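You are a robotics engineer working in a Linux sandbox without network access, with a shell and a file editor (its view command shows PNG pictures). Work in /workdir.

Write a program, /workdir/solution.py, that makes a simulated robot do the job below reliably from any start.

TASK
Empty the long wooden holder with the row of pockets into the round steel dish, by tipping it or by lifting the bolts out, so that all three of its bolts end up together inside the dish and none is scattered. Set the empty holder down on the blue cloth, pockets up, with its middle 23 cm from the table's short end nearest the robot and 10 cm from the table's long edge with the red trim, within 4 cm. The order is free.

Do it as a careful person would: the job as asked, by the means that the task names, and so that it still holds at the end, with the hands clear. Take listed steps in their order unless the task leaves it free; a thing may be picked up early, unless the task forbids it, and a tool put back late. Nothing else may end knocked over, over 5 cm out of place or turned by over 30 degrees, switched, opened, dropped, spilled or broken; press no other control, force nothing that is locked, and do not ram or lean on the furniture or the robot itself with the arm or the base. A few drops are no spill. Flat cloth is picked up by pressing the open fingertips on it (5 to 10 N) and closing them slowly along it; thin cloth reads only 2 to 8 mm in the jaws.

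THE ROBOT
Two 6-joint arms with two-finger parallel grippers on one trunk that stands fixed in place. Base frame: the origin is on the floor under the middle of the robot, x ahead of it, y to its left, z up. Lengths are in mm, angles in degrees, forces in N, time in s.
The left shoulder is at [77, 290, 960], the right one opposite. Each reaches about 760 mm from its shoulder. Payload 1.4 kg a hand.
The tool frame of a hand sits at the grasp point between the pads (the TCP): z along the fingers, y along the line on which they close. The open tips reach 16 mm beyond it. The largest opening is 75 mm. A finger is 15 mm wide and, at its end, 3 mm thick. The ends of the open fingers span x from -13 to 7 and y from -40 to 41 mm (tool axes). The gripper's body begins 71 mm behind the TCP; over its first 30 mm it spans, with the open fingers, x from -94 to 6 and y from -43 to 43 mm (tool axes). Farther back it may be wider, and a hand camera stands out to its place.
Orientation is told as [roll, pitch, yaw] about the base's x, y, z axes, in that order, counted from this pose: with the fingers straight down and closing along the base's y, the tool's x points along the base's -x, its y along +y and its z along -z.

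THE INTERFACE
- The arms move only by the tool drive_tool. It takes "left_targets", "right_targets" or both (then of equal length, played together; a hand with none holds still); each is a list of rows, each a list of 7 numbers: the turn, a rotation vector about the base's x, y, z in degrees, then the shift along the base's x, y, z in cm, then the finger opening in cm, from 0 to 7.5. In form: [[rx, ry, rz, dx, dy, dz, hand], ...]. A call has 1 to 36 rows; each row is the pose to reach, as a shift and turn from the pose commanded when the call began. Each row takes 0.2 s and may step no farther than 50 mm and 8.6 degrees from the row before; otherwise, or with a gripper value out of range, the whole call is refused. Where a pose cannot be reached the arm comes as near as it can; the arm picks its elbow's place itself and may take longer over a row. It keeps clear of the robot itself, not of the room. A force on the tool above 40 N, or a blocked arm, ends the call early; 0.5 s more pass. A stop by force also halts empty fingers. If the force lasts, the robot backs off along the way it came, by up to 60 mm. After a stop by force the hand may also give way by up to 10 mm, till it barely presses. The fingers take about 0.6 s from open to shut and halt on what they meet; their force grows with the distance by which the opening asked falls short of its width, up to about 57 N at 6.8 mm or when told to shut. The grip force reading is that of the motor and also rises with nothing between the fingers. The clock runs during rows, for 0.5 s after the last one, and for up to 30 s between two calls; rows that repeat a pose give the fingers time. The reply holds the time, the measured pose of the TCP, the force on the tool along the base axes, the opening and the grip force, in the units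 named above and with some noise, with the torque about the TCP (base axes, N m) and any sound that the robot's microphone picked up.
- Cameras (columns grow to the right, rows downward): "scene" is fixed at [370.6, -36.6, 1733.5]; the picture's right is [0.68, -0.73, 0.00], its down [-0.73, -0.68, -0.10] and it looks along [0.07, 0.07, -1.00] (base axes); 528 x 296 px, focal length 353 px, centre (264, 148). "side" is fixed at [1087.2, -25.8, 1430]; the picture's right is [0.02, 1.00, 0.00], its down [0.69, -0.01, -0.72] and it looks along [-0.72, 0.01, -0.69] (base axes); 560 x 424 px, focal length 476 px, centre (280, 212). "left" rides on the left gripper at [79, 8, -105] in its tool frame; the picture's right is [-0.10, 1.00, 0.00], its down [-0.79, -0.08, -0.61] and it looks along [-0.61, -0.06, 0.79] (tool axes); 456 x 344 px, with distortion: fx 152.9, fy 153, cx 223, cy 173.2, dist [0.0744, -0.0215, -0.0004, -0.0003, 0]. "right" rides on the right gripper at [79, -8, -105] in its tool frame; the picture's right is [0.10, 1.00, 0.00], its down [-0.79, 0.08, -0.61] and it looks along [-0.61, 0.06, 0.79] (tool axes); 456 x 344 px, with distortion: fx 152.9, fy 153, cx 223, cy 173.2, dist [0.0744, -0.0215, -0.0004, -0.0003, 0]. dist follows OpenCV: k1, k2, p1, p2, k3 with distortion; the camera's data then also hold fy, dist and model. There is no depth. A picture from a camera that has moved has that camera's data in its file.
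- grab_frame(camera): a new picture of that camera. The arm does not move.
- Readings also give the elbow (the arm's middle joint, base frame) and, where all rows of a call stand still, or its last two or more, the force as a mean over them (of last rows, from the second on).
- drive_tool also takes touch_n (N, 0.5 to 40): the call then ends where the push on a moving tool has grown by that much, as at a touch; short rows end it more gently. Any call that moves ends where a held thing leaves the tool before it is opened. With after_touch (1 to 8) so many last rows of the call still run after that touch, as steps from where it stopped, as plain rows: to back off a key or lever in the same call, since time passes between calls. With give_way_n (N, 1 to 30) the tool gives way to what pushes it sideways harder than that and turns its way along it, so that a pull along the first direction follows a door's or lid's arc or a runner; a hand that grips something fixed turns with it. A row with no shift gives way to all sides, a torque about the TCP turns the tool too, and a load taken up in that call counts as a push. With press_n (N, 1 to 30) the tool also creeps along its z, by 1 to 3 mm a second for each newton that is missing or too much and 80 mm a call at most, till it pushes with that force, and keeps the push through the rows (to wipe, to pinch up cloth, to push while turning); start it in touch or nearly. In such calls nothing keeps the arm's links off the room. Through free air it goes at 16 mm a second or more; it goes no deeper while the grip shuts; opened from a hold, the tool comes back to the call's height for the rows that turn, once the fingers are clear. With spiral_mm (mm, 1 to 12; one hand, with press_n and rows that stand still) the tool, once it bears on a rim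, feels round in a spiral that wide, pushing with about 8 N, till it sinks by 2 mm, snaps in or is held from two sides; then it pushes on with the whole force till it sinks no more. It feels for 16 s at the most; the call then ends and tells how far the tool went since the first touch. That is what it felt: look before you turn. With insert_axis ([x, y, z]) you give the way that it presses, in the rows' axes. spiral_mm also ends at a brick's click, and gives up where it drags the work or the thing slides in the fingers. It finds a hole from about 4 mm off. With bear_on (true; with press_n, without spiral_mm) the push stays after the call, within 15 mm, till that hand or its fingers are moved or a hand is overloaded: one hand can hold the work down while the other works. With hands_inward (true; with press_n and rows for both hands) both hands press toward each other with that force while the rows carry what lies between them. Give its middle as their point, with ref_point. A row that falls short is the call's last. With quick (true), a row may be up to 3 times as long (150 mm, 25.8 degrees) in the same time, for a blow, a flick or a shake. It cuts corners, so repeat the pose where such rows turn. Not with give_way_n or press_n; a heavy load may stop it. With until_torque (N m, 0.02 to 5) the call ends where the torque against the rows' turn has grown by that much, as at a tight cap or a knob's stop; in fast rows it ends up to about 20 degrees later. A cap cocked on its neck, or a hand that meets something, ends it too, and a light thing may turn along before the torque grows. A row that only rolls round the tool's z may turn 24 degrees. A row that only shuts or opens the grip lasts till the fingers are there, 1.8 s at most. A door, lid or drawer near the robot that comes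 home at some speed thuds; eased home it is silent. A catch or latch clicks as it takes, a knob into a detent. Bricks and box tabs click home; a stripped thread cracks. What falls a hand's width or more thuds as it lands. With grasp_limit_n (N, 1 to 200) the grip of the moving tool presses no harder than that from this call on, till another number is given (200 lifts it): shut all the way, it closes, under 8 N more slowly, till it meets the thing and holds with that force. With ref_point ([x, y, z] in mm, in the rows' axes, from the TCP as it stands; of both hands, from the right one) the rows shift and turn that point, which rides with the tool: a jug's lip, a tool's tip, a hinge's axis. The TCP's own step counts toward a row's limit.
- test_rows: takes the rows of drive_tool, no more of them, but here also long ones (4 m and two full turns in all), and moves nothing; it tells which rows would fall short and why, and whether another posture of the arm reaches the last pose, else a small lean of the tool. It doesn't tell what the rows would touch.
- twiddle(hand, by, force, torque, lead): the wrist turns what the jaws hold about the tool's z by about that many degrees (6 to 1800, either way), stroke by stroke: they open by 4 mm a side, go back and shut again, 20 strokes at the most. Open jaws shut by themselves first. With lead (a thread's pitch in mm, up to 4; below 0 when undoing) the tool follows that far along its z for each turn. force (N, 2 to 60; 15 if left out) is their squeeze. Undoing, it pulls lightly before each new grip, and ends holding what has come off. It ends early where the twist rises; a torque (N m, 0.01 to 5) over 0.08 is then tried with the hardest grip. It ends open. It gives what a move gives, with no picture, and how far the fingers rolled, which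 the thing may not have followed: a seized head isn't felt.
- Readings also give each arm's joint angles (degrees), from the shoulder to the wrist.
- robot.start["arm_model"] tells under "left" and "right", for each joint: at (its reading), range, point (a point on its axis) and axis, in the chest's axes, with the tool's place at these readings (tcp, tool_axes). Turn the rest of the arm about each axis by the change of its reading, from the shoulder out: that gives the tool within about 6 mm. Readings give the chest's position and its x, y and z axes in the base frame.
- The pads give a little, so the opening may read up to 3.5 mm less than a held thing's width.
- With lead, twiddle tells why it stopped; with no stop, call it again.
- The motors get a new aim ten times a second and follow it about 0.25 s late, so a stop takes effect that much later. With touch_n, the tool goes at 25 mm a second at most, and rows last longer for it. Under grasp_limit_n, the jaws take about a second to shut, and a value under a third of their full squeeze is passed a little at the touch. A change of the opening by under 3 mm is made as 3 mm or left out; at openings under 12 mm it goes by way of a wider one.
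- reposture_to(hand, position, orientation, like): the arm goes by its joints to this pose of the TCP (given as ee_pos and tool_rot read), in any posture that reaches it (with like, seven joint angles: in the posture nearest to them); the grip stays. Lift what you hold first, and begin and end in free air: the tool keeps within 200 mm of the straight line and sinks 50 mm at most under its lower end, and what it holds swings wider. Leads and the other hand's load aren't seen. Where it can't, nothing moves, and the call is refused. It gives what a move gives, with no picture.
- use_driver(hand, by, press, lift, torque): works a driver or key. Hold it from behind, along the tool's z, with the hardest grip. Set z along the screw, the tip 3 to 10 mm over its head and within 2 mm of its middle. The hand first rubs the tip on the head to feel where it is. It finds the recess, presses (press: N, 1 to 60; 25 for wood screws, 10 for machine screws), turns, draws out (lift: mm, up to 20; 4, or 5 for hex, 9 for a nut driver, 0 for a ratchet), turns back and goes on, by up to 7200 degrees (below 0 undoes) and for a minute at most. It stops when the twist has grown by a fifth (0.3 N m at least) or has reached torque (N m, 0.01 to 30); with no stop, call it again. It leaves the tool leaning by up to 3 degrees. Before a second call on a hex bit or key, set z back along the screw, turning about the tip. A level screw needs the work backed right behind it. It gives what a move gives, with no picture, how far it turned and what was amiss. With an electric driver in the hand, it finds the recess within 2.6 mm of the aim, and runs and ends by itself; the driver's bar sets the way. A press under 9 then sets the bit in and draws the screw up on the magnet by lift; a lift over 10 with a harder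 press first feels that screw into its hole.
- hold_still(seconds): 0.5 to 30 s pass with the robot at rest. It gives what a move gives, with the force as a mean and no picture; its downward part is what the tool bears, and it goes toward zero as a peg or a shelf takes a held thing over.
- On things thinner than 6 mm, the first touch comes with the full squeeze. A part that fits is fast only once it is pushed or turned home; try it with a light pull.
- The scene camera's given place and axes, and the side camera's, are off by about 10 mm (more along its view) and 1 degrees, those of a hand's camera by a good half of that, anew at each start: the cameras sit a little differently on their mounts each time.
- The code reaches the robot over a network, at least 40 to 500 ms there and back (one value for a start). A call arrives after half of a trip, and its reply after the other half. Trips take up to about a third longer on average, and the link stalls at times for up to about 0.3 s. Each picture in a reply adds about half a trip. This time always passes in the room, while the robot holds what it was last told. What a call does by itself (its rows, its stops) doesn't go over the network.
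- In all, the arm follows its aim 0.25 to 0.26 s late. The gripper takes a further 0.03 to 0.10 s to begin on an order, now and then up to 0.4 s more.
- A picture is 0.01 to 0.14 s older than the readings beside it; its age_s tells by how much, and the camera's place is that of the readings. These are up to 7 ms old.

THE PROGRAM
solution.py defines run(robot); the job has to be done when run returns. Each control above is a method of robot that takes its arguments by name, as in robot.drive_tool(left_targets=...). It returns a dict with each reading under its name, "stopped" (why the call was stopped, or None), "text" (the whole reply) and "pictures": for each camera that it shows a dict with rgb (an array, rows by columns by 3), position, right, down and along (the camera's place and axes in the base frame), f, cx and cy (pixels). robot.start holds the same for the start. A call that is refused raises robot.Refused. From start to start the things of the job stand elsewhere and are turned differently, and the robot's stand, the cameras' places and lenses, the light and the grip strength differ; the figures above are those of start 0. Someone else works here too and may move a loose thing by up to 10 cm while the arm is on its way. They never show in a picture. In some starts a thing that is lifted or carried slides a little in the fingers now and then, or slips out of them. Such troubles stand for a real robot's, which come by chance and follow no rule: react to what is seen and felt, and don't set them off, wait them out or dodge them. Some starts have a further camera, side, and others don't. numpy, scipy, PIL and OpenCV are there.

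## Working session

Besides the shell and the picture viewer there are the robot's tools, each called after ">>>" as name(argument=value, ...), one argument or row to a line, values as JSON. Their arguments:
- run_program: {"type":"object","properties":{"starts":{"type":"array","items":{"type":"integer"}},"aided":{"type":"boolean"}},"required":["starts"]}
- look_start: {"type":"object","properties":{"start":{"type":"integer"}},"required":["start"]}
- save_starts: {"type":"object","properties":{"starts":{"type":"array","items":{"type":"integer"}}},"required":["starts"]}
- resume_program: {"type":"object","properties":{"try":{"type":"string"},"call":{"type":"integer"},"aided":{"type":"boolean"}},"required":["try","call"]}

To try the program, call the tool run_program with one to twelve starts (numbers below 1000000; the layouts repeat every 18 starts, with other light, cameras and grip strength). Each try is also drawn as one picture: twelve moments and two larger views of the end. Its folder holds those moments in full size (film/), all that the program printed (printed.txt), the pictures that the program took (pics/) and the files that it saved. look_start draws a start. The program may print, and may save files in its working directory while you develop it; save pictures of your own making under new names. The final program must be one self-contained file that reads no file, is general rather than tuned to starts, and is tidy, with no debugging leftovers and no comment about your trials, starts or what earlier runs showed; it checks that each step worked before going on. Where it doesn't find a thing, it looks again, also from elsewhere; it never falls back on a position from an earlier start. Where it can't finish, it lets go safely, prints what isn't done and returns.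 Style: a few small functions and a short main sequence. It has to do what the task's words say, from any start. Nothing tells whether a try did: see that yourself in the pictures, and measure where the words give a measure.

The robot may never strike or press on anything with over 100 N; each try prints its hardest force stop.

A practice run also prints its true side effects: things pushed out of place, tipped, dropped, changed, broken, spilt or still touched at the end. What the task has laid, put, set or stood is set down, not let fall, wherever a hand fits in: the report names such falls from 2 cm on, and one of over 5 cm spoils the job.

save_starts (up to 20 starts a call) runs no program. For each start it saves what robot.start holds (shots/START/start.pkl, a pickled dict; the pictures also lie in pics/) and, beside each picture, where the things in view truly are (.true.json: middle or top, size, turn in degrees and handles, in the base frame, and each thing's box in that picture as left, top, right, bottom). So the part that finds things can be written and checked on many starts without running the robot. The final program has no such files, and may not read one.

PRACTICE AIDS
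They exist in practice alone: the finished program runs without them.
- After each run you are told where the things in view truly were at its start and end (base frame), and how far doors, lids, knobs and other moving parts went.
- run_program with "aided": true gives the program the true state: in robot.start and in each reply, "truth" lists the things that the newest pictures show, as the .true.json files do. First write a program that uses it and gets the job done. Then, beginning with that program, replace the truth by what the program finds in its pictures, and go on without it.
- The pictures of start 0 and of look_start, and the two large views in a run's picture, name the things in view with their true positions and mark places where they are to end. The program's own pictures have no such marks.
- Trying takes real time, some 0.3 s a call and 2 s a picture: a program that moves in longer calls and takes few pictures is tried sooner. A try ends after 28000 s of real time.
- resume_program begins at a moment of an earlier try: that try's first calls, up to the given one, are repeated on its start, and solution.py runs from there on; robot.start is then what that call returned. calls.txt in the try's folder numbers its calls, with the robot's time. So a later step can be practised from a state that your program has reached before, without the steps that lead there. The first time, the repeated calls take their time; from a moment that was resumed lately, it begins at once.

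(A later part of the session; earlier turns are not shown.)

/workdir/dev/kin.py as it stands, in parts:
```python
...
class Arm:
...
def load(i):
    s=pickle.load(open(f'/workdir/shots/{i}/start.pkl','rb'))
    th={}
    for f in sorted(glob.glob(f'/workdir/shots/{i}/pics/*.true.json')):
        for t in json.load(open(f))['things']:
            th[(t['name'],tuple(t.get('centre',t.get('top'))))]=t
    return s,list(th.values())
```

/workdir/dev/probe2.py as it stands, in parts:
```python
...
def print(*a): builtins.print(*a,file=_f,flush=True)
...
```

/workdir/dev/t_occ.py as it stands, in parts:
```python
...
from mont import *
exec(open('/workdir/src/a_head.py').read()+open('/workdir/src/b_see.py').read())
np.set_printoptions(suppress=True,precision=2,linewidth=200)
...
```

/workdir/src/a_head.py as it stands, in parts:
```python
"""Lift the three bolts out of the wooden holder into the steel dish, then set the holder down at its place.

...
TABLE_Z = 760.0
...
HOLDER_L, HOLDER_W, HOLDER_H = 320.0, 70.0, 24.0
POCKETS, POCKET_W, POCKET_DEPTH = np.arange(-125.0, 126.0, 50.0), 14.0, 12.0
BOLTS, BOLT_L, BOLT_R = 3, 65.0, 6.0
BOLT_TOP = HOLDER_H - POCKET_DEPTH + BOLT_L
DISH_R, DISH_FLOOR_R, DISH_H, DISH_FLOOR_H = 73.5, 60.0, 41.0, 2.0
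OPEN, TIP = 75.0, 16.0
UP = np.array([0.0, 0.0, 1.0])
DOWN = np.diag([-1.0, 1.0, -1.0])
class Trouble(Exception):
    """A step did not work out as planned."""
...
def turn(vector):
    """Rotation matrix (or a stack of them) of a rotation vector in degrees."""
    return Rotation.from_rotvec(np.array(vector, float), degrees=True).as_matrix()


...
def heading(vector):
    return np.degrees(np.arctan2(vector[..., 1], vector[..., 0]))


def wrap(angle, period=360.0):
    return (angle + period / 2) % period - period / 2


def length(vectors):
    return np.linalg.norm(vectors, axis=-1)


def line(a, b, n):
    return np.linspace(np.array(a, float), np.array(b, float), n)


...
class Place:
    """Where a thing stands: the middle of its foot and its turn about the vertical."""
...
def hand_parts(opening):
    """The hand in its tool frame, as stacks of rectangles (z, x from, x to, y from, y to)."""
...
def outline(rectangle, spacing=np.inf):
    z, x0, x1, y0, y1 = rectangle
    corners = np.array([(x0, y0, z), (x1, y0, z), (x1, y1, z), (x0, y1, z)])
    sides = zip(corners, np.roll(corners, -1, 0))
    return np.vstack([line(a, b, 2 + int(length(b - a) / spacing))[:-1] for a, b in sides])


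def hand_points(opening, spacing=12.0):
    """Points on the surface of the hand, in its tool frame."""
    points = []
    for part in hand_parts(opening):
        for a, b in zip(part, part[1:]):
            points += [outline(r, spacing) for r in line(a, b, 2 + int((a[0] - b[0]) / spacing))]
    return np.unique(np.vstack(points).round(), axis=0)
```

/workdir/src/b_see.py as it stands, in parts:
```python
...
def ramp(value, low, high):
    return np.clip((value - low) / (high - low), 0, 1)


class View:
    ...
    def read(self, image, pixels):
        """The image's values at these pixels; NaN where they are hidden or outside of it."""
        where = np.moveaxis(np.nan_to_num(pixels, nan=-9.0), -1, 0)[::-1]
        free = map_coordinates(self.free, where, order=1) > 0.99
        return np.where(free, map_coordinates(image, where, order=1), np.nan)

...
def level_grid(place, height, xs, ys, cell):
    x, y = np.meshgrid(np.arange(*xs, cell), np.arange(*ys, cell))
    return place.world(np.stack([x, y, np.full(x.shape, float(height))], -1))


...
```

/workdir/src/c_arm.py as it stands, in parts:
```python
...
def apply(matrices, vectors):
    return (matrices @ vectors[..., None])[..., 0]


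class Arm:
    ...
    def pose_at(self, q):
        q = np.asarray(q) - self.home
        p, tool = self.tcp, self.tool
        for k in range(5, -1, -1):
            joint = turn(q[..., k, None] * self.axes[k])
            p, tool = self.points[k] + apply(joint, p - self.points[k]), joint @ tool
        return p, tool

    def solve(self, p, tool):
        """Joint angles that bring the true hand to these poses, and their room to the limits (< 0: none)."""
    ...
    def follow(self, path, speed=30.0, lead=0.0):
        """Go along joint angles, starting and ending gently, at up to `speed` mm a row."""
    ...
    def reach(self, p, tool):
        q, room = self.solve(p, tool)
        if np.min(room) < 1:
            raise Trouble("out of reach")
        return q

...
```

```bash
cd /workdir; cat > src/d_plan.py <<'E'
# ---------------------------------------------------------------- planning

BOLT_OPENING, RELEASE_OPENING = 40.0, 22.0
BOLT_HOLD = 12.0            # the TCP takes a standing bolt this far below its top
HOLDER_HOLD = 21.5          # the TCP takes the holder this far above the cloth
ENTRY_ROLL = 14.0           # the hand goes over the holder leaning this much, one finger first


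class Ground:
    """A map of how high things stand on the table, with a margin around them."""

    CELL, XS, YS = 2.5, (0, 1100), (-650, 650)

    def __init__(self, dish, bolts=(), floor=HOLDER_H + 6, margin=7.0):
        grid = level_grid(Place(np.zeros(3)), 0, self.XS, self.YS, self.CELL)[..., :2]
        r = length(grid - dish.at[:2])
        bowl = dish.at[2] + np.interp(r + margin, [DISH_FLOOR_R, DISH_R], [DISH_FLOOR_H, DISH_H + 1])
        self.height = np.where(r < DISH_R + 2 + margin, bowl, TABLE_Z + floor)
        for top in bolts:
            self.height[length(grid - top[:2]) < BOLT_R + 4 + margin] = top[2]

    def headroom(self, points, p, tool):
        """For each pose, the least height of these tool points over what stands under them."""
        world = (points @ np.swapaxes(tool, -1, -2) + p[..., None, :]).astype(np.float32)
        column = np.clip((world[..., 0] - self.XS[0]) / self.CELL + 0.5, 0, self.height.shape[1] - 1)
        row = np.clip((world[..., 1] - self.YS[0]) / self.CELL + 0.5, 0, self.height.shape[0] - 1)
        return (world[..., 2] - self.height[row.astype(int), column.astype(int)]).min(-1)


@dataclass
class Plan:
    cost: float
    arm: Arm
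    p: np.ndarray
    tool: np.ndarray
    side: int = 0


def choices(*ranges):
    return np.array(list(product(*ranges)), float).T


def hand_axes(yaw, lean, roll=0.0):
    """Tool axes: rolled about the fingers, leant forward (the camera's side sinks), then turned to a heading."""
    about = lambda angle, axis: turn(np.multiply.outer(angle, axis))
    return about(yaw, UP) @ about(lean, [0, -1, 0]) @ about(roll, UP) @ DOWN


def strain(arm, *poses):
    """A cost for the least room that the joints have in these poses; infinite where one is out of reach."""
    room = np.min([arm.solve(p, tool)[1] for p, tool in poses], 0)
    return np.where(room > 2.5, 1.5 * np.maximum(10 - room, 0), np.inf)


def detour(arm, p, tool):
    return 0.15 * abs(arm.solve(p, tool)[0] - arm.q).max(-1)


def cheapest(plans, what):
    plans = [plan for plan in plans if np.isfinite(plan.cost)]
    if not plans:
        raise Trouble(f"{what} is out of reach")
    return min(plans, key=lambda plan: plan.cost)


def held_bolt(foot):
    """Points on a held bolt, whose foot is at this point of the tool frame."""
    axis = line(foot, foot - BOLT_L * foot / length(foot), 8)
    return (axis[:, None] + BOLT_R * np.vstack([np.eye(3), -np.eye(3)])).reshape(-1, 3)


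def over_dish(p, tool, foot, dish):
    """The point above p at which the hand and the bolt's foot are well over the dish's rim."""
    lowest = np.minimum(apply(tool, foot)[..., 2] - BOLT_R, -TIP)
    return p * [1, 1, 0] + np.multiply.outer(np.maximum(dish.at[2] + DISH_H + 16 - lowest, p[..., 2] + 30), UP)


def plan_release(arm, foot, dish, ground, aside, stay=False):
    """Where to let go of a bolt so that it has the shortest way down and lands well inside the dish."""
    outward = Place(dish.at, heading(dish.at - arm.points[0]))
    yaw, lean, roll, ahead, across = choices((-15, 0, 15), range(15, 66, 5), (-108, -95, -80, -55, -25, 0, 25, 55, 80, 95, 108),
                                             (-24, -12, 0, 12), (-14, 0, 14))
    tool = hand_axes(outward.yaw + yaw, lean, roll)
    way = apply(tool, foot)
    flat = way * [1, 1, 0] / np.maximum(length(way[:, :2]), 1e-6)[:, None]
    middle = outward.world(np.c_[ahead, across, np.full(len(ahead), DISH_FLOOR_H + BOLT_R)])
    p = middle + flat * (BOLT_L / 2 - 3) - way + 4 * UP
    ok = np.isfinite(strain(arm, (p + 15 * UP, tool)))
    if not ok.any():
        return Plan(np.inf, arm, p[0], tool[0])
    p, tool, way, middle, ahead, across = (a[ok] for a in (p, tool, way, middle, ahead, across))
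    p[:, 2] += np.maximum(5 - ground.headroom(hand_points(RELEASE_OPENING), p, tool), 0)
    fall = (p + way * (1 - BOLT_L / 2 / length(foot)) - middle)[:, 2]
    cost = fall + 0.25 * abs(ahead) + 0.15 * abs(across - aside) + np.where(fall < 42, 0, np.inf)
    cost += strain(arm, (p, tool), (over_dish(p, tool, foot, dish), tool)) + stay * detour(arm, p, tool)
    k = cost.argmin()
    return Plan(cost[k], arm, p[k], tool[k])


def bolt_foot(lean):
    """Where the foot of a standing bolt is in the tool frame, when the hand takes it with this lean."""
    return hand_axes(0.0, lean).T @ UP * (BOLT_HOLD - BOLT_L)


def plan_bolt_grasp(arms, top, dish, ground, stay=False):
    """How to take the standing bolt with this top, so that the same hand can lay it in the dish."""
    plans, yaw = [], np.arange(0, 360, 10.0)
    for arm, lean in product(arms, (-15.0, 0.0, 10.0, 20.0, 30.0)):
        tool = hand_axes(yaw, lean)
        p = top - BOLT_HOLD * UP + 2 * tool[..., 0]
        cost = strain(arm, (p, tool), (p + 50 * UP, tool)) + 0.1 * abs(lean)
        cost += 2 * np.maximum(12 - ground.headroom(hand_points(BOLT_OPENING), p, tool), 0) ** 1.5
        if np.isfinite(cost).any():
            release = plan_release(arm, bolt_foot(lean), dish, ground, 0)
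            swing = abs(arm.solve(p, tool)[0] - arm.solve(release.p, release.tool)[0]).max(1)
            cost += release.cost + 0.03 * swing + stay * detour(arm, p, tool)
            plans.append(Plan(cost.min(), arm, p[cost.argmin()], tool[cost.argmin()]))
    return cheapest(plans, "a bolt or the dish")


def entry_poses(p, tool, side):
    """In the holder's frame: the hand's way from above the holder to the grasp (p, tool).

    The holder is almost as wide as the jaws open. So the hand leans to one side, the lower finger
    goes down beside the holder and up to its side, and only then the other finger swings down.
    """
    side = np.asarray(side, float)[..., None]
    leaning = turn(-side * ENTRY_ROLL * [1, 0, 0]) @ tool
    finger = side * np.sign(tool[..., 1, 1:2]) * [0, OPEN / 2 + 0.5, 0] + [0, 0, TIP]
    tip = (p + apply(tool, finger)) * [1, 0, 0]

    def tip_at(gap, height, axes):
        return tip + side * [0, HOLDER_W / 2 + gap, 0] + height * UP - apply(axes, finger), axes

    return [tip_at(8, HOLDER_H + 16, leaning), tip_at(8, HOLDER_H - 12, leaning),
            tip_at(-1.5, HOLDER_H - 12, leaning), tip_at(-1, HOLDER_HOLD - TIP * -tool[..., 2, 2:], tool)]


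def in_world(place, p, tool):
    return place.world(p), place.axes @ tool


def plan_holder_grasp(arms, holder, goal, dish, stay=False):
    """How to take the holder across its width, in its own frame, so that the same hand can set it at the goal."""
    flip, lean, roll, offset, side = choices((0, 180), range(-30, 41, 5), (-8, 0, 8),
                                             (0, -12, 12, -25, 25, -45, 45, -80, 80, -130, 130), (-1, 1))
    upright = hand_axes(flip, lean)
    tool = turn(np.outer(roll, [1, 0, 0])) @ upright
    p = np.outer(offset, [1, 0, 0]) + (HOLDER_HOLD + abs(roll) / 2)[:, None] * UP
    way = [in_world(holder, *pose) for pose in [(p + 55 * UP, tool), *entry_poses(p, tool, side)]]
    carried = [in_world(place, p + height * UP, upright) for place in (holder, goal) for height in (0, 50)]
    fingers, rest, plans = hand_points(OPEN, slice(2)), hand_points(OPEN, slice(2, None)), []
    low, high = Ground(dish, floor=-10, margin=4), Ground(dish)
    for arm in arms:
        cost = strain(arm, *way, *carried) + 0.25 * abs(lean) + 0.5 * abs(offset) + 2 * abs(roll)
        cost += stay * detour(arm, *way[0]) + np.where(side * roll > 0, np.inf, 0)
        ok = np.isfinite(cost)
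        for at, axes in [*way[2:], carried[2]] if ok.any() else []:
            room = np.minimum(low.headroom(fingers, at[ok], axes[ok]), high.headroom(rest, at[ok], axes[ok]))
            cost[ok] += 3 * np.maximum(4 - room, 0)
        k = cost.argmin()
        plans.append(Plan(cost[k], arm, p[k], tool[k], side[k]))
    return cheapest(plans, "the holder")


def travel(arm, goal, ground, load=np.zeros((0, 3)), speed=40.0):
    """Swing the joints to these angles, raising the shoulder on the way as far as needed to pass over things."""
    points, start = np.vstack([hand_points(arm.opening), load]), arm.aim
    part = np.linspace(0, 1, 41)[:, None]
    hump = np.minimum(np.minimum(part, 1 - part) / 0.15, 1) * [0, -1, 0, 0, 0, 0]
    part = ramp(part, 0.08, 0.92)
    for rise in range(0, 40, 2):
        path = start + part * (goal - start) + rise * hump
        room = ground.headroom(points, *arm.pose_at(path))
        if room.min() > min(14, room[0] - 2, room[-1] - 2):
            return arm.follow(path[1:], speed, arm.FRICTION_LAG * np.tanh(path[-1] - path[-5]) * part[1:])
    raise Trouble("there is no free way for the arm")


E
python3 - <<'E'
s=open('/workdir/src/a_head.py').read()
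a=s.index('def hand_points')
s=s[:a]+'''def hand_points(opening, parts=slice(None), spacing=12.0):
    """Points on the surface of the hand (fingers first), in its tool frame."""
    points = []
    for part in hand_parts(opening)[parts]:
        z, x0, x1, y0, y1 = part[0]
        points.append(outline((z, x0 * 0.7 + x1 * 0.3, x0 * 0.3 + x1 * 0.7, y0 * 0.7 + y1 * 0.3, y0 * 0.3 + y1 * 0.7), 20))
        for a, b in zip(part, part[1:]):
            points += [outline(r, spacing) for r in line(a, b, 2 + int((a[0] - b[0]) / spacing))]
    return np.unique(np.vstack(points).round(), axis=0)


'''
open('/workdir/src/a_head.py','w').write(s)
E
cat > dev/t_plan.py <<'E'
import sys,time,glob,os,pickle;sys.path.insert(0,'/workdir/dev')
from kin import load
exec(''.join(open(f).read() for f in sorted(glob.glob('/workdir/src/[abcd]*.py'))))
np.set_printoptions(suppress=True,precision=0,linewidth=200)
print(len(hand_points(22)))
for i in range(18):
    s,th=load(i);T={t['name']:t for t in th}
    class Rb: start=s
    arms=[Arm(Rb,h) for h in('left','right')]
    c=T['left end of the cloth'];tt=Place(np.array(c['top']),c['yaw']);goal=Place(tt.world([0,-110,0]),tt.yaw)
    b=T['pocket block'];h=Place(np.array(b['centre'])-12*UP,b['yaw']);d=Place(np.array(T['steel parts dish']['centre'])-21*UP)
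    tops=h.world([[x,0,BOLT_TOP] for x in POCKETS[:3]]);o=[];t0=time.time()
    for k in (0,2):
        g=Ground(d,tops[k+1:])
        try:
            pl=plan_bolt_grasp(arms,tops[k],d,g);foot=pl.tool.T@UP*(BOLT_HOLD-BOLT_L)
            r=plan_release(pl.arm,foot,d,g,0);way=r.tool@foot
            o.append(f"{pl.arm.side[0]} c{pl.cost:.0f} a{np.degrees(np.arctan2(foot[0],foot[2])):.0f} y{wrap(heading(-pl.tool[:,0])-h.yaw):.0f} rel z{r.p[2]:.0f} foot{(r.p+way)[2]:.0f} mid{(r.p+way*(1-32.5/53))[2]-768:.0f} q{pl.arm.solve(r.p,r.tool)[0][2:]}")
        except Trouble as e:o.append(str(e))
    t1=time.time()
    try:
        pl=plan_holder_grasp(arms,h,goal,d);o.append(f"H {pl.arm.side[0]} c{pl.cost:.0f} {pl.p} z{pl.tool[:,2]*57} side{pl.side:.0f} q{pl.arm.solve(*in_world(h,pl.p,pl.tool))[0][2:]}")
    except Trouble as e:o.append(str(e))
    print(i,' | '.join(o),'%.1f %.1f'%(t1-t0,time.time()-t1))
E
python3 dev/t_plan.py
```

```text
900
0 l c24 a-15 y-96 rel z799 foot772 mid21 q[ 75.   6.  79. -37.] | l c24 a-15 y-106 rel z799 foot772 mid21 q[ 75.   6.  79. -37.] | H r c0 [ 0.  0. 22.] z[  0.   0. -57.] side-1 q[  58.   61.   90. -100.] 1.7 0.1
1 l c24 a-15 y-86 rel z799 foot772 mid21 q[ 81.   3.  79. -37.] | l c24 a-15 y-86 rel z799 foot772 mid21 q[ 81.   3.  79. -37.] | H r c0 [ 0.  0. 22.] z[  0.   0. -57.] side-1 q[56. 62. 90. 82.] 1.7 0.1
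2 l c28 a10 y72 rel z806 foot772 mid25 q[ 65.  -4.  93. -53.] | r c24 a-15 y22 rel z799 foot772 mid21 q[ 93.  -3. 101.  37.] | H r c0 [ 0.  0. 22.] z[  0.   0. -57.] side-1 q[ 62.  59.  90. -54.] 1.6 0.1
3 r c29 a-15 y176 rel z805 foot773 mid25 q[ 43.  13.  79. -90.] | r c31 a30 y76 rel z805 foot772 mid24 q[ 42.  13.  80. -89.] | H r c31 [-25.   0.  22.] z[ 33.   0. -47.] side-1 q[ 39.  50. 120.  55.] 0.4 0.1
4 l c26 a-0 y-1 rel z806 foot772 mid25 q[ 55.   7.  79. -89.] | r c24 a-15 y29 rel z799 foot772 mid21 q[ 92.  -2. 101.  37.] | H r c0 [ 0.  0. 22.] z[  0.   0. -57.] side-1 q[ 61.  60.  90. -50.] 1.6 0.1
5 l c25 a-15 y-95 rel z803 foot772 mid23 q[ 48.  18.  80. -66.] | a bolt or the dish is out of reach | H l c31 [-45.   0.  22.] z[ 33.   0. -47.] side-1 q[ 59.  25.  80. -15.] 0.5 0.1
6 l c32 a-0 y-96 rel z809 foot779 mid30 q[ 42.   7.  78. -89.] | l c35 a30 y-36 rel z809 foot779 mid30 q[ 42.   7.  79. -88.] | H l c9 [ 0.  0. 22.] z[ 33.   0. -47.] side-1 q[ 71.  18.  82. -11.] 0.5 0.1
7 l c26 a-0 y125 rel z806 foot772 mid25 q[ 45.  12. 101.  89.] | l c29 a30 y-35 rel z805 foot772 mid24 q[ 45.  12.  80. -89.] | H l c9 [ 0.  0. 22.] z[ 33.   0. -47.] side-1 q[ 71.  18.  83. -11.] 0.7 0.1
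8 r c29 a10 y134 rel z803 foot772 mid23 q[ 43.   6.  78. -88.] | r c32 a30 y104 rel z805 foot772 mid24 q[ 40.  14.  80. -89.] | H r c9 [ 0.  0. 22.] z[ 33.   0. -47.] side-1 q[ 56.  40. 119.  51.] 0.5 0.1
9 r c31 a30 y95 rel z805 foot772 mid24 q[ 70.  -1. 100.  89.] | r c29 a30 y65 rel z805 foot772 mid24 q[ 70.  -1. 100.  89.] | H l c9 [ 0.  0. 22.] z[ 33.   0. -47.] side-1 q[ 57.  33.  67. -38.] 0.6 0.1
10 l c24 a-15 y-107 rel z799 foot772 mid21 q[ 69.   9.  79. -37.] | r c26 a-15 y-57 rel z799 foot772 mid20 q[ 48.  11. 102.  65.] | H r c6 [ 0.  0. 22.] z[ 24.   0. -52.] side-1 q[ 54.  50. 111.  56.] 1.1 0.1
11 l c24 a-15 y-77 rel z799 foot772 mid21 q[ 64.  11.  79. -37.] | l c29 a30 y-7 rel z805 foot772 mid24 q[ 83.  -8.  80. -89.] | H l c8 [ 0.  0. 22.] z[ 28.   0. -49.] side-1 q[ 54.  36.  74. -29.] 0.9 0.1
12 l c24 a-15 y-91 rel z799 foot772 mid21 q[ 68.  10.  79. -37.] | l c24 a-15 y-101 rel z799 foot772 mid21 q[ 68.  10.  79. -37.] | H l c5 [ 0.  0. 22.] z[ 19.   0. -54.] side-1 q[61. 40. 88. -5.] 1.3 0.1
13 r c35 a30 y95 rel z809 foot779 mid30 q[ 42.   6.  94. -77.] | r c41 a30 y65 rel z808 foot778 mid28 q[ 50.   2. 101.  88.] | H l c72 [-130.    0.   22.] z[ 28.   0. -49.] side-1 q[ 58.  30.  84. -11.] 0.3 0.1
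14 l c26 a-0 y-95 rel z806 foot772 mid25 q[ 62.   3.  79. -89.] | l c26 a-15 y-95 rel z799 foot772 mid20 q[ 46.  11.  92. -53.] | H l c5 [ 0.  0. 22.] z[ 19.   0. -54.] side-1 q[ 61.  40.  86. -12.] 0.9 0.1
15 r c28 a30 y27 rel z805 foot772 mid24 q[ 46.  11. 100.  89.] | r c28 a30 y17 rel z805 foot772 mid24 q[ 46.  11. 100.  89.] | H r c7 [ 0.  0. 22.] z[ 24.  -0. -52.] side-1 q[  46.   56.  114. -105.] 0.5 0.1
16 l c24 a-15 y-79 rel z799 foot772 mid21 q[ 72.   7.  79. -37.] | l c24 a-15 y-89 rel z799 foot772 mid21 q[ 72.   7.  79. -37.] | H r c0 [ 0.  0. 22.] z[  0.   0. -57.] side-1 q[63. 59. 90. 87.] 1.5 0.1
17 l c24 a-15 y-92 rel z799 foot772 mid21 q[ 54.  16.  79. -37.] | l c24 a-15 y-102 rel z799 foot772 mid21 q[ 54.  16.  79. -37.] | H l c6 [ 0.  0. 22.] z[ 24.   0. -52.] side-1 q[ 60.  35.  84. -13.] 1.0 0.1
```

```bash
cd /workdir; ls -la . src dev runs; wc -l src/*.py; cat src/a_head.py
```

```text
.:
total 44
drwxr-xr-x  9 agent agent 4096 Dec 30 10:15 .
drwxr-xr-x 22 root  root  4096 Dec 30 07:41 ..
drwxr-xr-x  2 agent agent 4096 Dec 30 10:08 __pycache__
drwxr-xr-x  2 agent agent 4096 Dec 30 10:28 dev
drwxr-xr-x  2 agent agent 4096 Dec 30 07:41 pics
drwxr-xr-x  8 agent agent 4096 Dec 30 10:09 runs
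drwxr-xr-x 40 agent agent 4096 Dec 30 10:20 shots
-rw-r--r--  1 agent agent 5358 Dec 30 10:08 solution.py
drwxr-xr-x  2 agent agent 4096 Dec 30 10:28 src
drwxr-xr-x  3 agent agent 4096 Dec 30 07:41 start0

dev:
total 8928
drwxr-xr-x 2 agent agent    4096 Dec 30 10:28 .
drwxr-xr-x 9 agent agent    4096 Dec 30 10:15 ..
-rw-r--r-- 1 agent agent    1801 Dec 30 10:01 kin.py
-rw-r--r-- 1 agent agent     702 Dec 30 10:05 mont.py
-rw-r--r-- 1 agent agent    5358 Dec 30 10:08 probe2.py
-rw-r--r-- 1 agent agent    1507 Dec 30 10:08 probe_head.py
-rw-r--r-- 1 agent agent     695 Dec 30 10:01 reach.py
-rw-r--r-- 1 agent agent 2302543 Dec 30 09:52 sc0.png
-rw-r--r-- 1 agent agent 2132084 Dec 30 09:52 sc1.png
-rw-r--r-- 1 agent agent 3026202 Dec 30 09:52 sd.png
-rw-r--r-- 1 agent agent     662 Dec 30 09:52 summ.py
-rw-r--r-- 1 agent agent    1495 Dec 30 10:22 t_fing.py
-rw-r--r-- 1 agent agent    2329 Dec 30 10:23 t_fing2.py
-rw-r--r-- 1 agent agent    1918 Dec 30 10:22 t_hand.py
-rw-r--r-- 1 agent agent     576 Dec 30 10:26 t_ik.py
-rw-r--r-- 1 agent agent     621 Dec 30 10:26 t_occ.py
-rw-r--r-- 1 agent agent    1539 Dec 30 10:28 t_plan.py
-rw-r--r-- 1 agent agent    1133 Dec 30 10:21 t_scene.py
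-rw-r--r-- 1 agent agent    1037 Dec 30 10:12 tri.py
-rw-r--r-- 1 agent agent 1604029 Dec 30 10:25 z.png

runs:
total 32
drwxr-xr-x 8 agent agent 4096 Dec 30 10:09 .
drwxr-xr-x 9 agent agent 4096 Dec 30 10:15 ..
drwxr-xr-x 3 agent agent 4096 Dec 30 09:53 002_start2
drwxr-xr-x 4 agent agent 4096 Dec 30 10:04 003_start0
drwxr-xr-x 4 agent agent 4096 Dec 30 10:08 004_start13
drwxr-xr-x 4 agent agent 4096 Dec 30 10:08 004_start2
drwxr-xr-x 4 agent agent 4096 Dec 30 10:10 005_start13
drwxr-xr-x 4 agent agent 4096 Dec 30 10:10 005_start7

src:
total 52
drwxr-xr-x 2 agent agent  4096 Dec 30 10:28 .
drwxr-xr-x 9 agent agent  4096 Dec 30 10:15 ..
-rw-r--r-- 1 agent agent  3655 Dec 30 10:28 a_head.py
-rw-r--r-- 1 agent agent 16810 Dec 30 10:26 b_see.py
-rw-r--r-- 1 agent agent  7318 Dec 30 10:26 c_arm.py
-rw-r--r-- 1 agent agent  8947 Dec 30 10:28 d_plan.py
  104 src/a_head.py
  323 src/b_see.py
  147 src/c_arm.py
  179 src/d_plan.py
  753 total
"""Lift the three bolts out of the wooden holder into the steel dish, then set the holder down at its place.

Lengths are in mm and angles in degrees, in the robot's base frame, unless said otherwise.
The fixed cameras find the table, the holder and the dish; the hand's camera then measures each
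thing against the fingers just before they go down to it.
"""
from dataclasses import dataclass, replace
from itertools import product

import cv2
import numpy as np
from scipy.ndimage import map_coordinates
from scipy.spatial.transform import Rotation

TABLE_Z = 760.0
GOAL_FROM_END, GOAL_FROM_TRIM = 230.0, 100.0
HOLDER_L, HOLDER_W, HOLDER_H = 320.0, 70.0, 24.0
POCKETS, POCKET_W, POCKET_DEPTH = np.arange(-125.0, 126.0, 50.0), 14.0, 12.0
BOLTS, BOLT_L, BOLT_R = 3, 65.0, 6.0
BOLT_TOP = HOLDER_H - POCKET_DEPTH + BOLT_L
DISH_R, DISH_FLOOR_R, DISH_H, DISH_FLOOR_H = 73.5, 60.0, 41.0, 2.0
OPEN, TIP = 75.0, 16.0
UP = np.array([0.0, 0.0, 1.0])
DOWN = np.diag([-1.0, 1.0, -1.0])


class Trouble(Exception):
    """A step did not work out as planned."""


# ---------------------------------------------------------------- geometry

def turn(vector):
    """Rotation matrix (or a stack of them) of a rotation vector in degrees."""
    return Rotation.from_rotvec(np.array(vector, float), degrees=True).as_matrix()


def turn_vector(matrix):
    return Rotation.from_matrix(matrix).as_rotvec(degrees=True)


def heading(vector):
    return np.degrees(np.arctan2(vector[..., 1], vector[..., 0]))


def wrap(angle, period=360.0):
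    return (angle + period / 2) % period - period / 2


def length(vectors):
    return np.linalg.norm(vectors, axis=-1)


def line(a, b, n):
    return np.linspace(np.array(a, float), np.array(b, float), n)


@dataclass
class Place:
    """Where a thing stands: the middle of its foot and its turn about the vertical."""
    at: np.ndarray
    yaw: float = 0.0

    @property
    def axes(self):
        return turn(self.yaw * UP)

    def world(self, points):
        return np.asarray(points, float) @ self.axes.T + self.at

    def local(self, points):
        return (points - self.at) @ self.axes


def hand_parts(opening):
    """The hand in its tool frame, as stacks of rectangles (z, x from, x to, y from, y to)."""
    finger = [(TIP, -10, 3), (-14, -42, 8), (-44, -80, 22), (-52, -94, 25), (-72, -94, 25)]
    half = opening / 2
    fingers = [[(z, x, 7, s * half, s * (half + t)) for z, x, t in finger] for s in (-1, 1)]
    body = [(-67, -94, 7, -46, 46), (-104, -94, 7, -46, 46)]
    wrist = [(-104, -78, -10, -34, 34), (-200, -78, -10, -34, 34)]
    bracket = [(-116, -10, 70, -14, 14), (-134, -10, 70, -14, 14)]
    camera = [(-96, 68, 102, -22, 22), (-132, 68, 102, -22, 22)]
    return [np.array(part, float) for part in (*fingers, body, wrist, bracket, camera)]


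def outline(rectangle, spacing=np.inf):
    z, x0, x1, y0, y1 = rectangle
    corners = np.array([(x0, y0, z), (x1, y0, z), (x1, y1, z), (x0, y1, z)])
    sides = zip(corners, np.roll(corners, -1, 0))
    return np.vstack([line(a, b, 2 + int(length(b - a) / spacing))[:-1] for a, b in sides])


def hand_points(opening, parts=slice(None), spacing=12.0):
    """Points on the surface of the hand (fingers first), in its tool frame."""
    points = []
    for part in hand_parts(opening)[parts]:
        z, x0, x1, y0, y1 = part[0]
        points.append(outline((z, x0 * 0.7 + x1 * 0.3, x0 * 0.3 + x1 * 0.7, y0 * 0.7 + y1 * 0.3, y0 * 0.3 + y1 * 0.7), 20))
        for a, b in zip(part, part[1:]):
            points += [outline(r, spacing) for r in line(a, b, 2 + int((a[0] - b[0]) / spacing))]
    return np.unique(np.vstack(points).round(), axis=0)
```

```bash
cd /workdir; cat src/b_see.py
```

```text
# ---------------------------------------------------------------- seeing

def smooth(image, sigma):
    return cv2.GaussianBlur(image.astype(np.float32), (0, 0), sigma)


def ramp(value, low, high):
    return np.clip((value - low) / (high - low), 0, 1)


class View:
    """A picture and its camera. A hand's camera may truly be turned about the fingertips by `lean`."""

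    def __init__(self, picture):
        self.picture = picture
        self.eye = self.pivot = np.array(picture["position"], float)
        self.axes = np.array([picture[k] for k in ("right", "down", "along")], float)
        self.lean = np.zeros(3)
        self.on_hand = False
        self.rgb = smooth(picture["rgb"], 0.6)
        log = np.log(self.rgb + 10)
        self.light = log.mean(2)
        self.warm = log[..., 0] - log[..., 2]
        self.red = log[..., 0] - 2 * log[..., 1] + log[..., 2]
        self.blue = self.rgb[..., 2] - 0.5 * self.rgb[..., 0]
        self.free = np.ones(self.light.shape, np.float32)

    def mount(self, tcp, tool, opening, lean):
        """Tell the view that it rides on this hand, and blank out what the hand hides."""
        self.pivot, self.lean, self.on_hand = tcp, np.array(lean, float), True
        for part in hand_parts(opening)[:3]:
            for a, b in zip(part, part[1:]):
                pixels = self.project(np.vstack([outline(a), outline(b)]) @ tool.T + tcp, np.zeros(3))
                pixels = pixels[np.isfinite(pixels[:, 0])]
                cv2.fillConvexPoly(self.free, cv2.convexHull(pixels.round().astype(np.int32)), 0)
        self.free[int(self.project(tool @ [7, 0, -80] + tcp, np.zeros(3))[1]):] = 0
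        self.free = cv2.erode(self.free, np.ones((5, 5)))

    def project(self, points, lean=None):
        p = self.picture
        lean = turn(self.lean if lean is None else lean)
        v = ((points - self.pivot) @ lean + self.pivot - self.eye) @ self.axes.T
        x, y = np.moveaxis(v[..., :2] / np.where(v[..., 2:] > 5, v[..., 2:], np.nan), -1, 0)
        k1, k2, p1, p2, k3 = p.get("dist", np.zeros(5))
        r2 = np.where(x * x + y * y < 4, x * x + y * y, np.nan)
        gain = 1 + r2 * (k1 + r2 * (k2 + r2 * k3))
        u = x * gain + 2 * p1 * x * y + p2 * (r2 + 2 * x * x)
        w = y * gain + 2 * p2 * x * y + p1 * (r2 + 2 * y * y)
        return np.stack([p["cx"] + p["f"] * u, p["cy"] + p.get("fy", p["f"]) * w], -1)

    def read(self, image, pixels):
        """The image's values at these pixels; NaN where they are hidden or outside of it."""
        where = np.moveaxis(np.nan_to_num(pixels, nan=-9.0), -1, 0)[::-1]
        free = map_coordinates(self.free, where, order=1) > 0.99
        return np.where(free, map_coordinates(image, where, order=1), np.nan)

    def from_above(self, image, grid):
        return self.read(image, self.project(grid))

    def cloth_warmth(self, grid):
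        warm, light = self.from_above(self.warm, grid), self.from_above(self.light, grid)
        if np.isfinite(warm).sum() < 200:
            raise Trouble("the table is out of sight")
        return np.percentile(warm[light >= np.nanmedian(light)], 30)


def level_grid(place, height, xs, ys, cell):
    x, y = np.meshgrid(np.arange(*xs, cell), np.arange(*ys, cell))
    return place.world(np.stack([x, y, np.full(x.shape, float(height))], -1))


def kernel_mean(image, kernel):
    """Mean of the known values under the kernel at each cell, and the share of them that is known."""
    kernel = (kernel / kernel.sum()).astype(np.float32)
    total, known = (cv2.filter2D(a.astype(np.float32), -1, kernel, borderType=cv2.BORDER_CONSTANT)
                    for a in (np.nan_to_num(image), np.isfinite(image)))
    return total / np.maximum(known, 0.05), known


def find_steps(view, image, pixels, normals, reach, least):
    """How far along each normal the image steps down most steeply; NaN where it does not."""
    t = np.arange(-reach - 1.5, reach + 1.6, 0.5)
    profile = view.read(image, pixels[:, None] + t[:, None] * normals[:, None])
    drop, t = profile[:, :-4] - profile[:, 4:], t[2:-2]
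    peak = (drop[:, 1:-1] >= drop[:, :-2]) & (drop[:, 1:-1] >= drop[:, 2:]) & (drop[:, 1:-1] > least)
    merit = np.where(peak, np.minimum(drop[:, 1:-1], 4 * least) * np.exp(-(t[1:-1] / reach) ** 2 / 2), 0)
    rows, k = np.arange(len(drop)), merit.argmax(1) + 1
    a, b, c = drop[rows, k - 1], drop[rows, k], drop[rows, k + 1]
    return np.where(merit.max(1) > 0, t[k] + 0.25 * (c - a) / np.maximum(2 * b - a - c, 1e-6), np.nan)


def fit_edges(view, edges, project, start, spread, reaches):
    """Lay a model's edges on the picture's. Returns its parameters and the share of edge points met.

    `edges` lists (points, outward directions, image, least step, farthest search in pixels);
    `project(points, parameters)` gives their pixels, and `spread` is the parameters' uncertainty.
    """
    x, spread = np.array(start, float), np.array(spread, float)
    points, outward = (np.vstack([e[k] for e in edges]) for k in (0, 1))
    along = np.vstack([e[5] for e in edges])
    groups = np.split(np.arange(len(points)), np.cumsum([len(e[0]) for e in edges])[:-1])
    for reach in reaches:
        pixels = project(points, x)
        normals = (project(points + along, x) - pixels)[:, ::-1] * [1, -1]
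        normals *= np.sign(((project(points + outward, x) - pixels) * normals).sum(1))[:, None]
        normals /= np.maximum(length(normals), 1e-9)[:, None]
        step = np.full(len(points), np.nan)
        for (_, _, image, least, farthest, _), g in zip(edges, groups):
            if reach <= farthest:
                step[g] = find_steps(view, image, pixels[g], normals[g], reach, least)
        slope = np.stack([((project(points, x + 0.01 * d) - pixels) * normals).sum(1) * 100
                          for d in np.diag(spread)], 1)
        ok = np.isfinite(step) & np.isfinite(slope).all(1)
        slope, off, change = slope[ok], (x - start) / spread, np.zeros(len(x))
        for scale in (reach, reach / 2, reach / 4, reach / 4):
            weight = 0.5 / (1 + ((step[ok] - slope @ change) / scale) ** 2) ** 2 / max(1, scale)
            change = np.linalg.solve(slope.T * weight @ slope + np.eye(len(x)), slope.T * weight @ step[ok] - off)
        x += change * spread
    visible = np.isfinite(view.read(view.light, pixels))
    met = np.abs(step) < 1.2
    return x, [(met[g].sum(), visible[g].sum()) for g in groups]


def straight_edge(a, b, outward, n):
    points = line(a, b, n + 2)[1:-1]
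    along = (points[-1] - points[0]) / length(points[-1] - points[0])
    return points, np.tile(np.array(outward, float), (n, 1)), np.tile(along, (n, 1))


def edge_group(edges, image, least, farthest=np.inf):
    points, outward, along = (np.vstack(part) for part in zip(*edges))
    return points, outward, image, least, farthest, along


def fit_thing(view, edges, rough, reaches, spread=(10, 3, 3, 3, 3)):
    """Refine a thing's place; from a hand, also its height and the camera's lean."""
    def project(points, x):
        return view.project(Place(x[:3], x[3]).world(points), x[4:])

    spread = [30, 30, *spread] if view.on_hand else [30, 30, 0.01, 10, 0.01, 0.01, 0.01]
    x, met = fit_edges(view, edges, project, [*rough.at, rough.yaw, *view.lean], spread, reaches)
    return Place(x[:3], x[3]), x[4:], met


def find_trim(view):
    """Points of the red trim, and a frame on it with x along it and y towards the cloth."""
    grid = level_grid(Place(TABLE_Z * UP), 0, (0, 1100), (-700, 700), 4.0)
    red = (view.from_above(view.red, grid) > 0.35) & (view.from_above(view.warm, grid) > 0.1)
    trim = grid[cv2.morphologyEx(red.astype(np.uint8), cv2.MORPH_OPEN, np.ones((2, 2))) > 0]
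    if len(trim) < 120:
        raise Trouble("the red trim is not in sight")
    dx, dy, x, y = cv2.fitLine(trim[:, :2].astype(np.float32), cv2.DIST_L1, 0, 0.01, 0.01)[:, 0]
    frame = Place(np.array([x, y, TABLE_Z]), heading(np.array([dx, dy])))
    sides = [np.nan_to_num(view.from_above(view.blue, level_grid(frame, 0, (-250, 250), ys, 5.0))).mean()
             for ys in ((25, 150), (-150, -25))]
    frame.yaw += 0 if sides[0] > sides[1] else 180
    return trim[abs(frame.local(trim)[:, 1]) < 25], frame


def find_table(view):
    """The table's near corner on the red trim, with x along the trim and y across the cloth.

    The second result is 1 where the table runs from that corner along x, and -1 where against it.
    """
    trim, frame = find_trim(view)
    ends = np.percentile(frame.local(trim)[:, 0], [0.3, 99.7])

    def cloth(*xs):
        blue = view.from_above(view.blue, level_grid(frame, 0, sorted(xs), (30, 330), 5.0))
        return np.nanmedian(blue) if np.isfinite(blue).mean() > 0.1 else np.nan

    rises = [cloth(x + 12 * way, x + 50 * way) - np.fmax(*(cloth(x - 12 * way, x - d * way) for d in (50, 300)))
             for x, way in zip(ends, (1, -1))]
    k = np.nan_to_num(rises).argmax()
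    if not rises[k] > 0.25 * cloth(*ends):
        raise Trouble("the table's end is not in sight")
    way = 1 - 2 * k
    edges = [edge_group([straight_edge((0, 0, 0), (way * 450, 0, 0), (0, -1, 0), 50)], view.red, 0.08),
             edge_group([straight_edge((0, 30, 0), (0, 330, 0), (-way, 0, 0), 40)], view.blue, 0.2 * rises[k])]
    corner, _, met = fit_thing(view, edges, Place(frame.world([ends[k], -12, 0]), frame.yaw), (8, 6, 4, 3, 2))
    if min(n for n, _ in met) < 12:
        raise Trouble("the table's edges are not clear")
    return corner, way


def search_holder(view, table):
    """The best match on the table for a wood-coloured bar of the holder's size."""
    cell = 4.0
    grid = level_grid(table, HOLDER_H, (-120, 900), (-120, 680), cell)
    cloth = view.cloth_warmth(grid[40:-40:3, 40:-40:3])
    wood = view.from_above(ramp(view.warm - cloth, 0.25, 0.6) * ramp(view.red, 0.3, 0.15), grid)
    x, y = np.meshgrid(*[np.arange(-50, 51) * cell] * 2)
    best = 0, None
    for yaw in np.arange(-90, 90, 4.0):
        c, s = np.cos(np.radians(yaw)), np.sin(np.radians(yaw))
        out = np.maximum(abs(c * x + s * y) - HOLDER_L / 2, abs(c * y - s * x) - HOLDER_W / 2)
        inside, known = kernel_mean(wood, out < -2)
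        around, known_around = kernel_mean(wood, (out > 6) & (out < 26))
        score = (inside - around) * np.sqrt(np.maximum(np.minimum(known, known_around), 0))
        if score.max() > best[0]:
            best = score.max(), Place(grid.reshape(-1, 3)[score.argmax()] - HOLDER_H * UP, table.yaw + yaw)
    return best


def holder_edges(view, holder):
    """The holder's outline as this view sees it, and the mouths of its pockets."""
    eye = holder.local(view.eye)
    sides, mouths = [], []
    for normal in np.array([(1.0, 0, 0), (-1, 0, 0), (0, 1, 0), (0, -1, 0)]):
        half, along = np.array([HOLDER_L, HOLDER_W, 0]) / 2, np.cross(UP, normal)
        middle = normal * half + UP * HOLDER_H * ((eye - normal * half) @ normal < 0)
        sides.append(straight_edge(middle - along * half, middle + along * half, normal, 50 if normal[1] else 14))
        for x in POCKETS:
            middle = [x, 0, HOLDER_H] + normal * POCKET_W / 2
            mouths.append(straight_edge(middle - along * POCKET_W / 2, middle + along * POCKET_W / 2, normal, 2))
    return [edge_group(sides, view.warm, 0.12), edge_group(mouths, -view.light, 0.2, 4 * view.on_hand)]


def search_dish(view, table):
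    """The best match on the table for a steel ring of the dish's size."""
    cell = 4.0
    grid = level_grid(table, DISH_H, (-40, 900), (-40, 680), cell)
    cloth = view.cloth_warmth(grid[20:-20:3, 20:-20:3])
    warm, light = view.from_above(view.warm - cloth, grid), view.from_above(view.light, grid)
    angles = np.radians(np.arange(0, 360, 7.5))
    pad = int(DISH_R / cell) + 4
    def ring(image, radius):
        padded = np.pad(image, pad, constant_values=np.nan)
        shifts = (pad + np.c_[np.sin(angles), np.cos(angles)] * radius / cell).round().astype(int)
        return np.array([padded[i:i + image.shape[0], j:j + image.shape[1]] for i, j in shifts])
    inner, outer = ring(warm, DISH_R - 7), ring(warm, DISH_R + 7)
    shade = ring(light, DISH_R + 7) - ring(light, DISH_R - 5)
    rim = np.clip(np.clip((inner - outer) / 0.15, -1, 1) + np.clip(np.abs(shade) / 0.6, 0, 0.5), -1, 1)
    score = np.nan_to_num(rim).mean(0) / np.sqrt(np.maximum(np.isfinite(rim).mean(0), 0.3))
    x, y = np.meshgrid(*[np.arange(-pad, pad + 1) * cell] * 2)
    score -= kernel_mean(ramp(warm, 0.55, 0.75), np.hypot(x, y) < DISH_R)[0]
    return score.max(), Place(grid.reshape(-1, 3)[score.argmax()] - DISH_H * UP)


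def circle_edge(radius, height, n):
    angles = np.linspace(0, 2 * np.pi, n, endpoint=False)
    outward = np.c_[np.cos(angles), np.sin(angles), np.zeros(n)]
    return outward * radius + height * UP, outward, np.cross(UP, outward)


def finger_edges(view, opening):
    """The outlines of the two fingers as the hand's camera sees them, in the tool frame."""
    edges = []
    for side in (-1, 1):
        def point(x, thickness, z):
            return x, side * (opening / 2 + thickness), z
        edges += [straight_edge(point(7, 2.5, 12), point(7, 7, -13), (0, side, 0), 8),
                  straight_edge(point(7, 7, -13), point(7, 23.5, -52), (0, side, 0), 10),
                  straight_edge(point(-9, 0.5, 14), point(-33, 0.5, -20), (0, -side, 0), 10),
                  straight_edge(point(7, 0.6, 14), point(7, 1.8, 14), (1, 0, 1), 3)]
    return [edge_group(edges, -view.light, 0.12)]


def find_camera_shift(view, tcp, tool, opening):
    """How far the hand's camera sits from its stated place, in the tool frame; None if not clear."""
    def project(points, shift):
        return view.project((points - shift) @ tool.T + tcp)

    edges = finger_edges(view, opening)
    fits = [fit_edges(view, edges, project, (0, y, 0), (6, 6, 6), (12, 8, 5, 3, 2, 2)) for y in (0, -5, 5)]
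    shift, [(met, seen)] = max(fits, key=lambda fit: fit[1][0][0])
    return shift if met > 0.7 * seen else None


def best_fit(view, edges_of, roughs, spread):
    """Fit from each rough place and keep the best: (place, lean, edge points met, edge points seen)."""
    reaches = (12, 9, 7, 5, 4, 3, 2, 2) if view.on_hand else (4, 3, 2, 2)
    fits = []
    for rough in roughs:
        place, lean, counts = fit_thing(view, edges_of(rough), rough, reaches, spread)
        fits.append((place, lean, *counts[0], sum(2.5 * met - 1.5 * seen for met, seen in counts)))
    return max(fits, key=lambda fit: fit[4] + 6 * (fit is fits[0]))[:4]


def find_holder(view, table, known=None):
    """The holder's place and the view's lean. A known place only adds one more guess to try."""
    score, found = search_holder(view, table)
    roughs = [known] if known and view.on_hand else []
    if score > (0.4 if view.on_hand else 0.75):
        if known:
            found.yaw = known.yaw + wrap(found.yaw - known.yaw, 180)
        roughs.append(found)
    if roughs:
        place, lean, met, seen = best_fit(view, lambda at: holder_edges(view, at), roughs, (8, 2, 3, 3, 3))
        if met > 35 and met > 0.7 * seen:
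            return place, lean
    raise Trouble("the holder is not in sight")


def find_dish(view, table, known=None):
    """The dish's place and the view's lean. A known place only adds one more guess to try."""
    score, found = search_dish(view, table)
    if not view.on_hand and score > 0.7:
        return found, view.lean
    roughs = ([known] if known else []) + ([found] if score > 0.5 else [])
    if view.on_hand and roughs:
        rim = [edge_group([circle_edge(DISH_R, DISH_H, 72)], view.warm, 0.04)]
        place, lean, met, seen = best_fit(view, lambda at: rim, roughs, (6, 0.01, 2, 2, 0.01))
        if met > 25 and met > 0.6 * seen:
            return place, lean
    raise Trouble("the dish is not in sight")


def bolt_signs(view, holder):
    """For each pocket, how much bare metal shows where a bolt standing in it would be."""
    top = view.from_above(view.rgb[..., 1], level_grid(holder, HOLDER_H, (-150, 150), (-28, 28), 4.0))
    tint = view.from_above(view.rgb[..., 2], level_grid(holder, HOLDER_H, (-150, 150), (-28, 28), 4.0)) / top
    metal = (view.rgb[..., 2] - np.nanmedian(tint) * view.rgb[..., 1]) / np.nanmedian(top)
    eye, signs = holder.local(view.eye), []
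    for x in POCKETS:
        points = np.array(list(product(x + np.arange(-5, 6, 2.5), np.arange(-5, 6, 2.5), range(35, 80, 5))), float)
        behind = points + (points - eye) * ((points[:, 2:] - HOLDER_H) / (eye[2] - points[:, 2:]))
        over_wood = (abs(behind[:, :2]) < [HOLDER_L / 2 - 7, HOLDER_W / 2 - 7]).all(1)
        values = np.nan_to_num(view.from_above(metal, holder.world(points[over_wood])))
        signs.append(np.sort(np.r_[values, np.zeros(10)])[-10:].mean())
    return np.array(signs)
```

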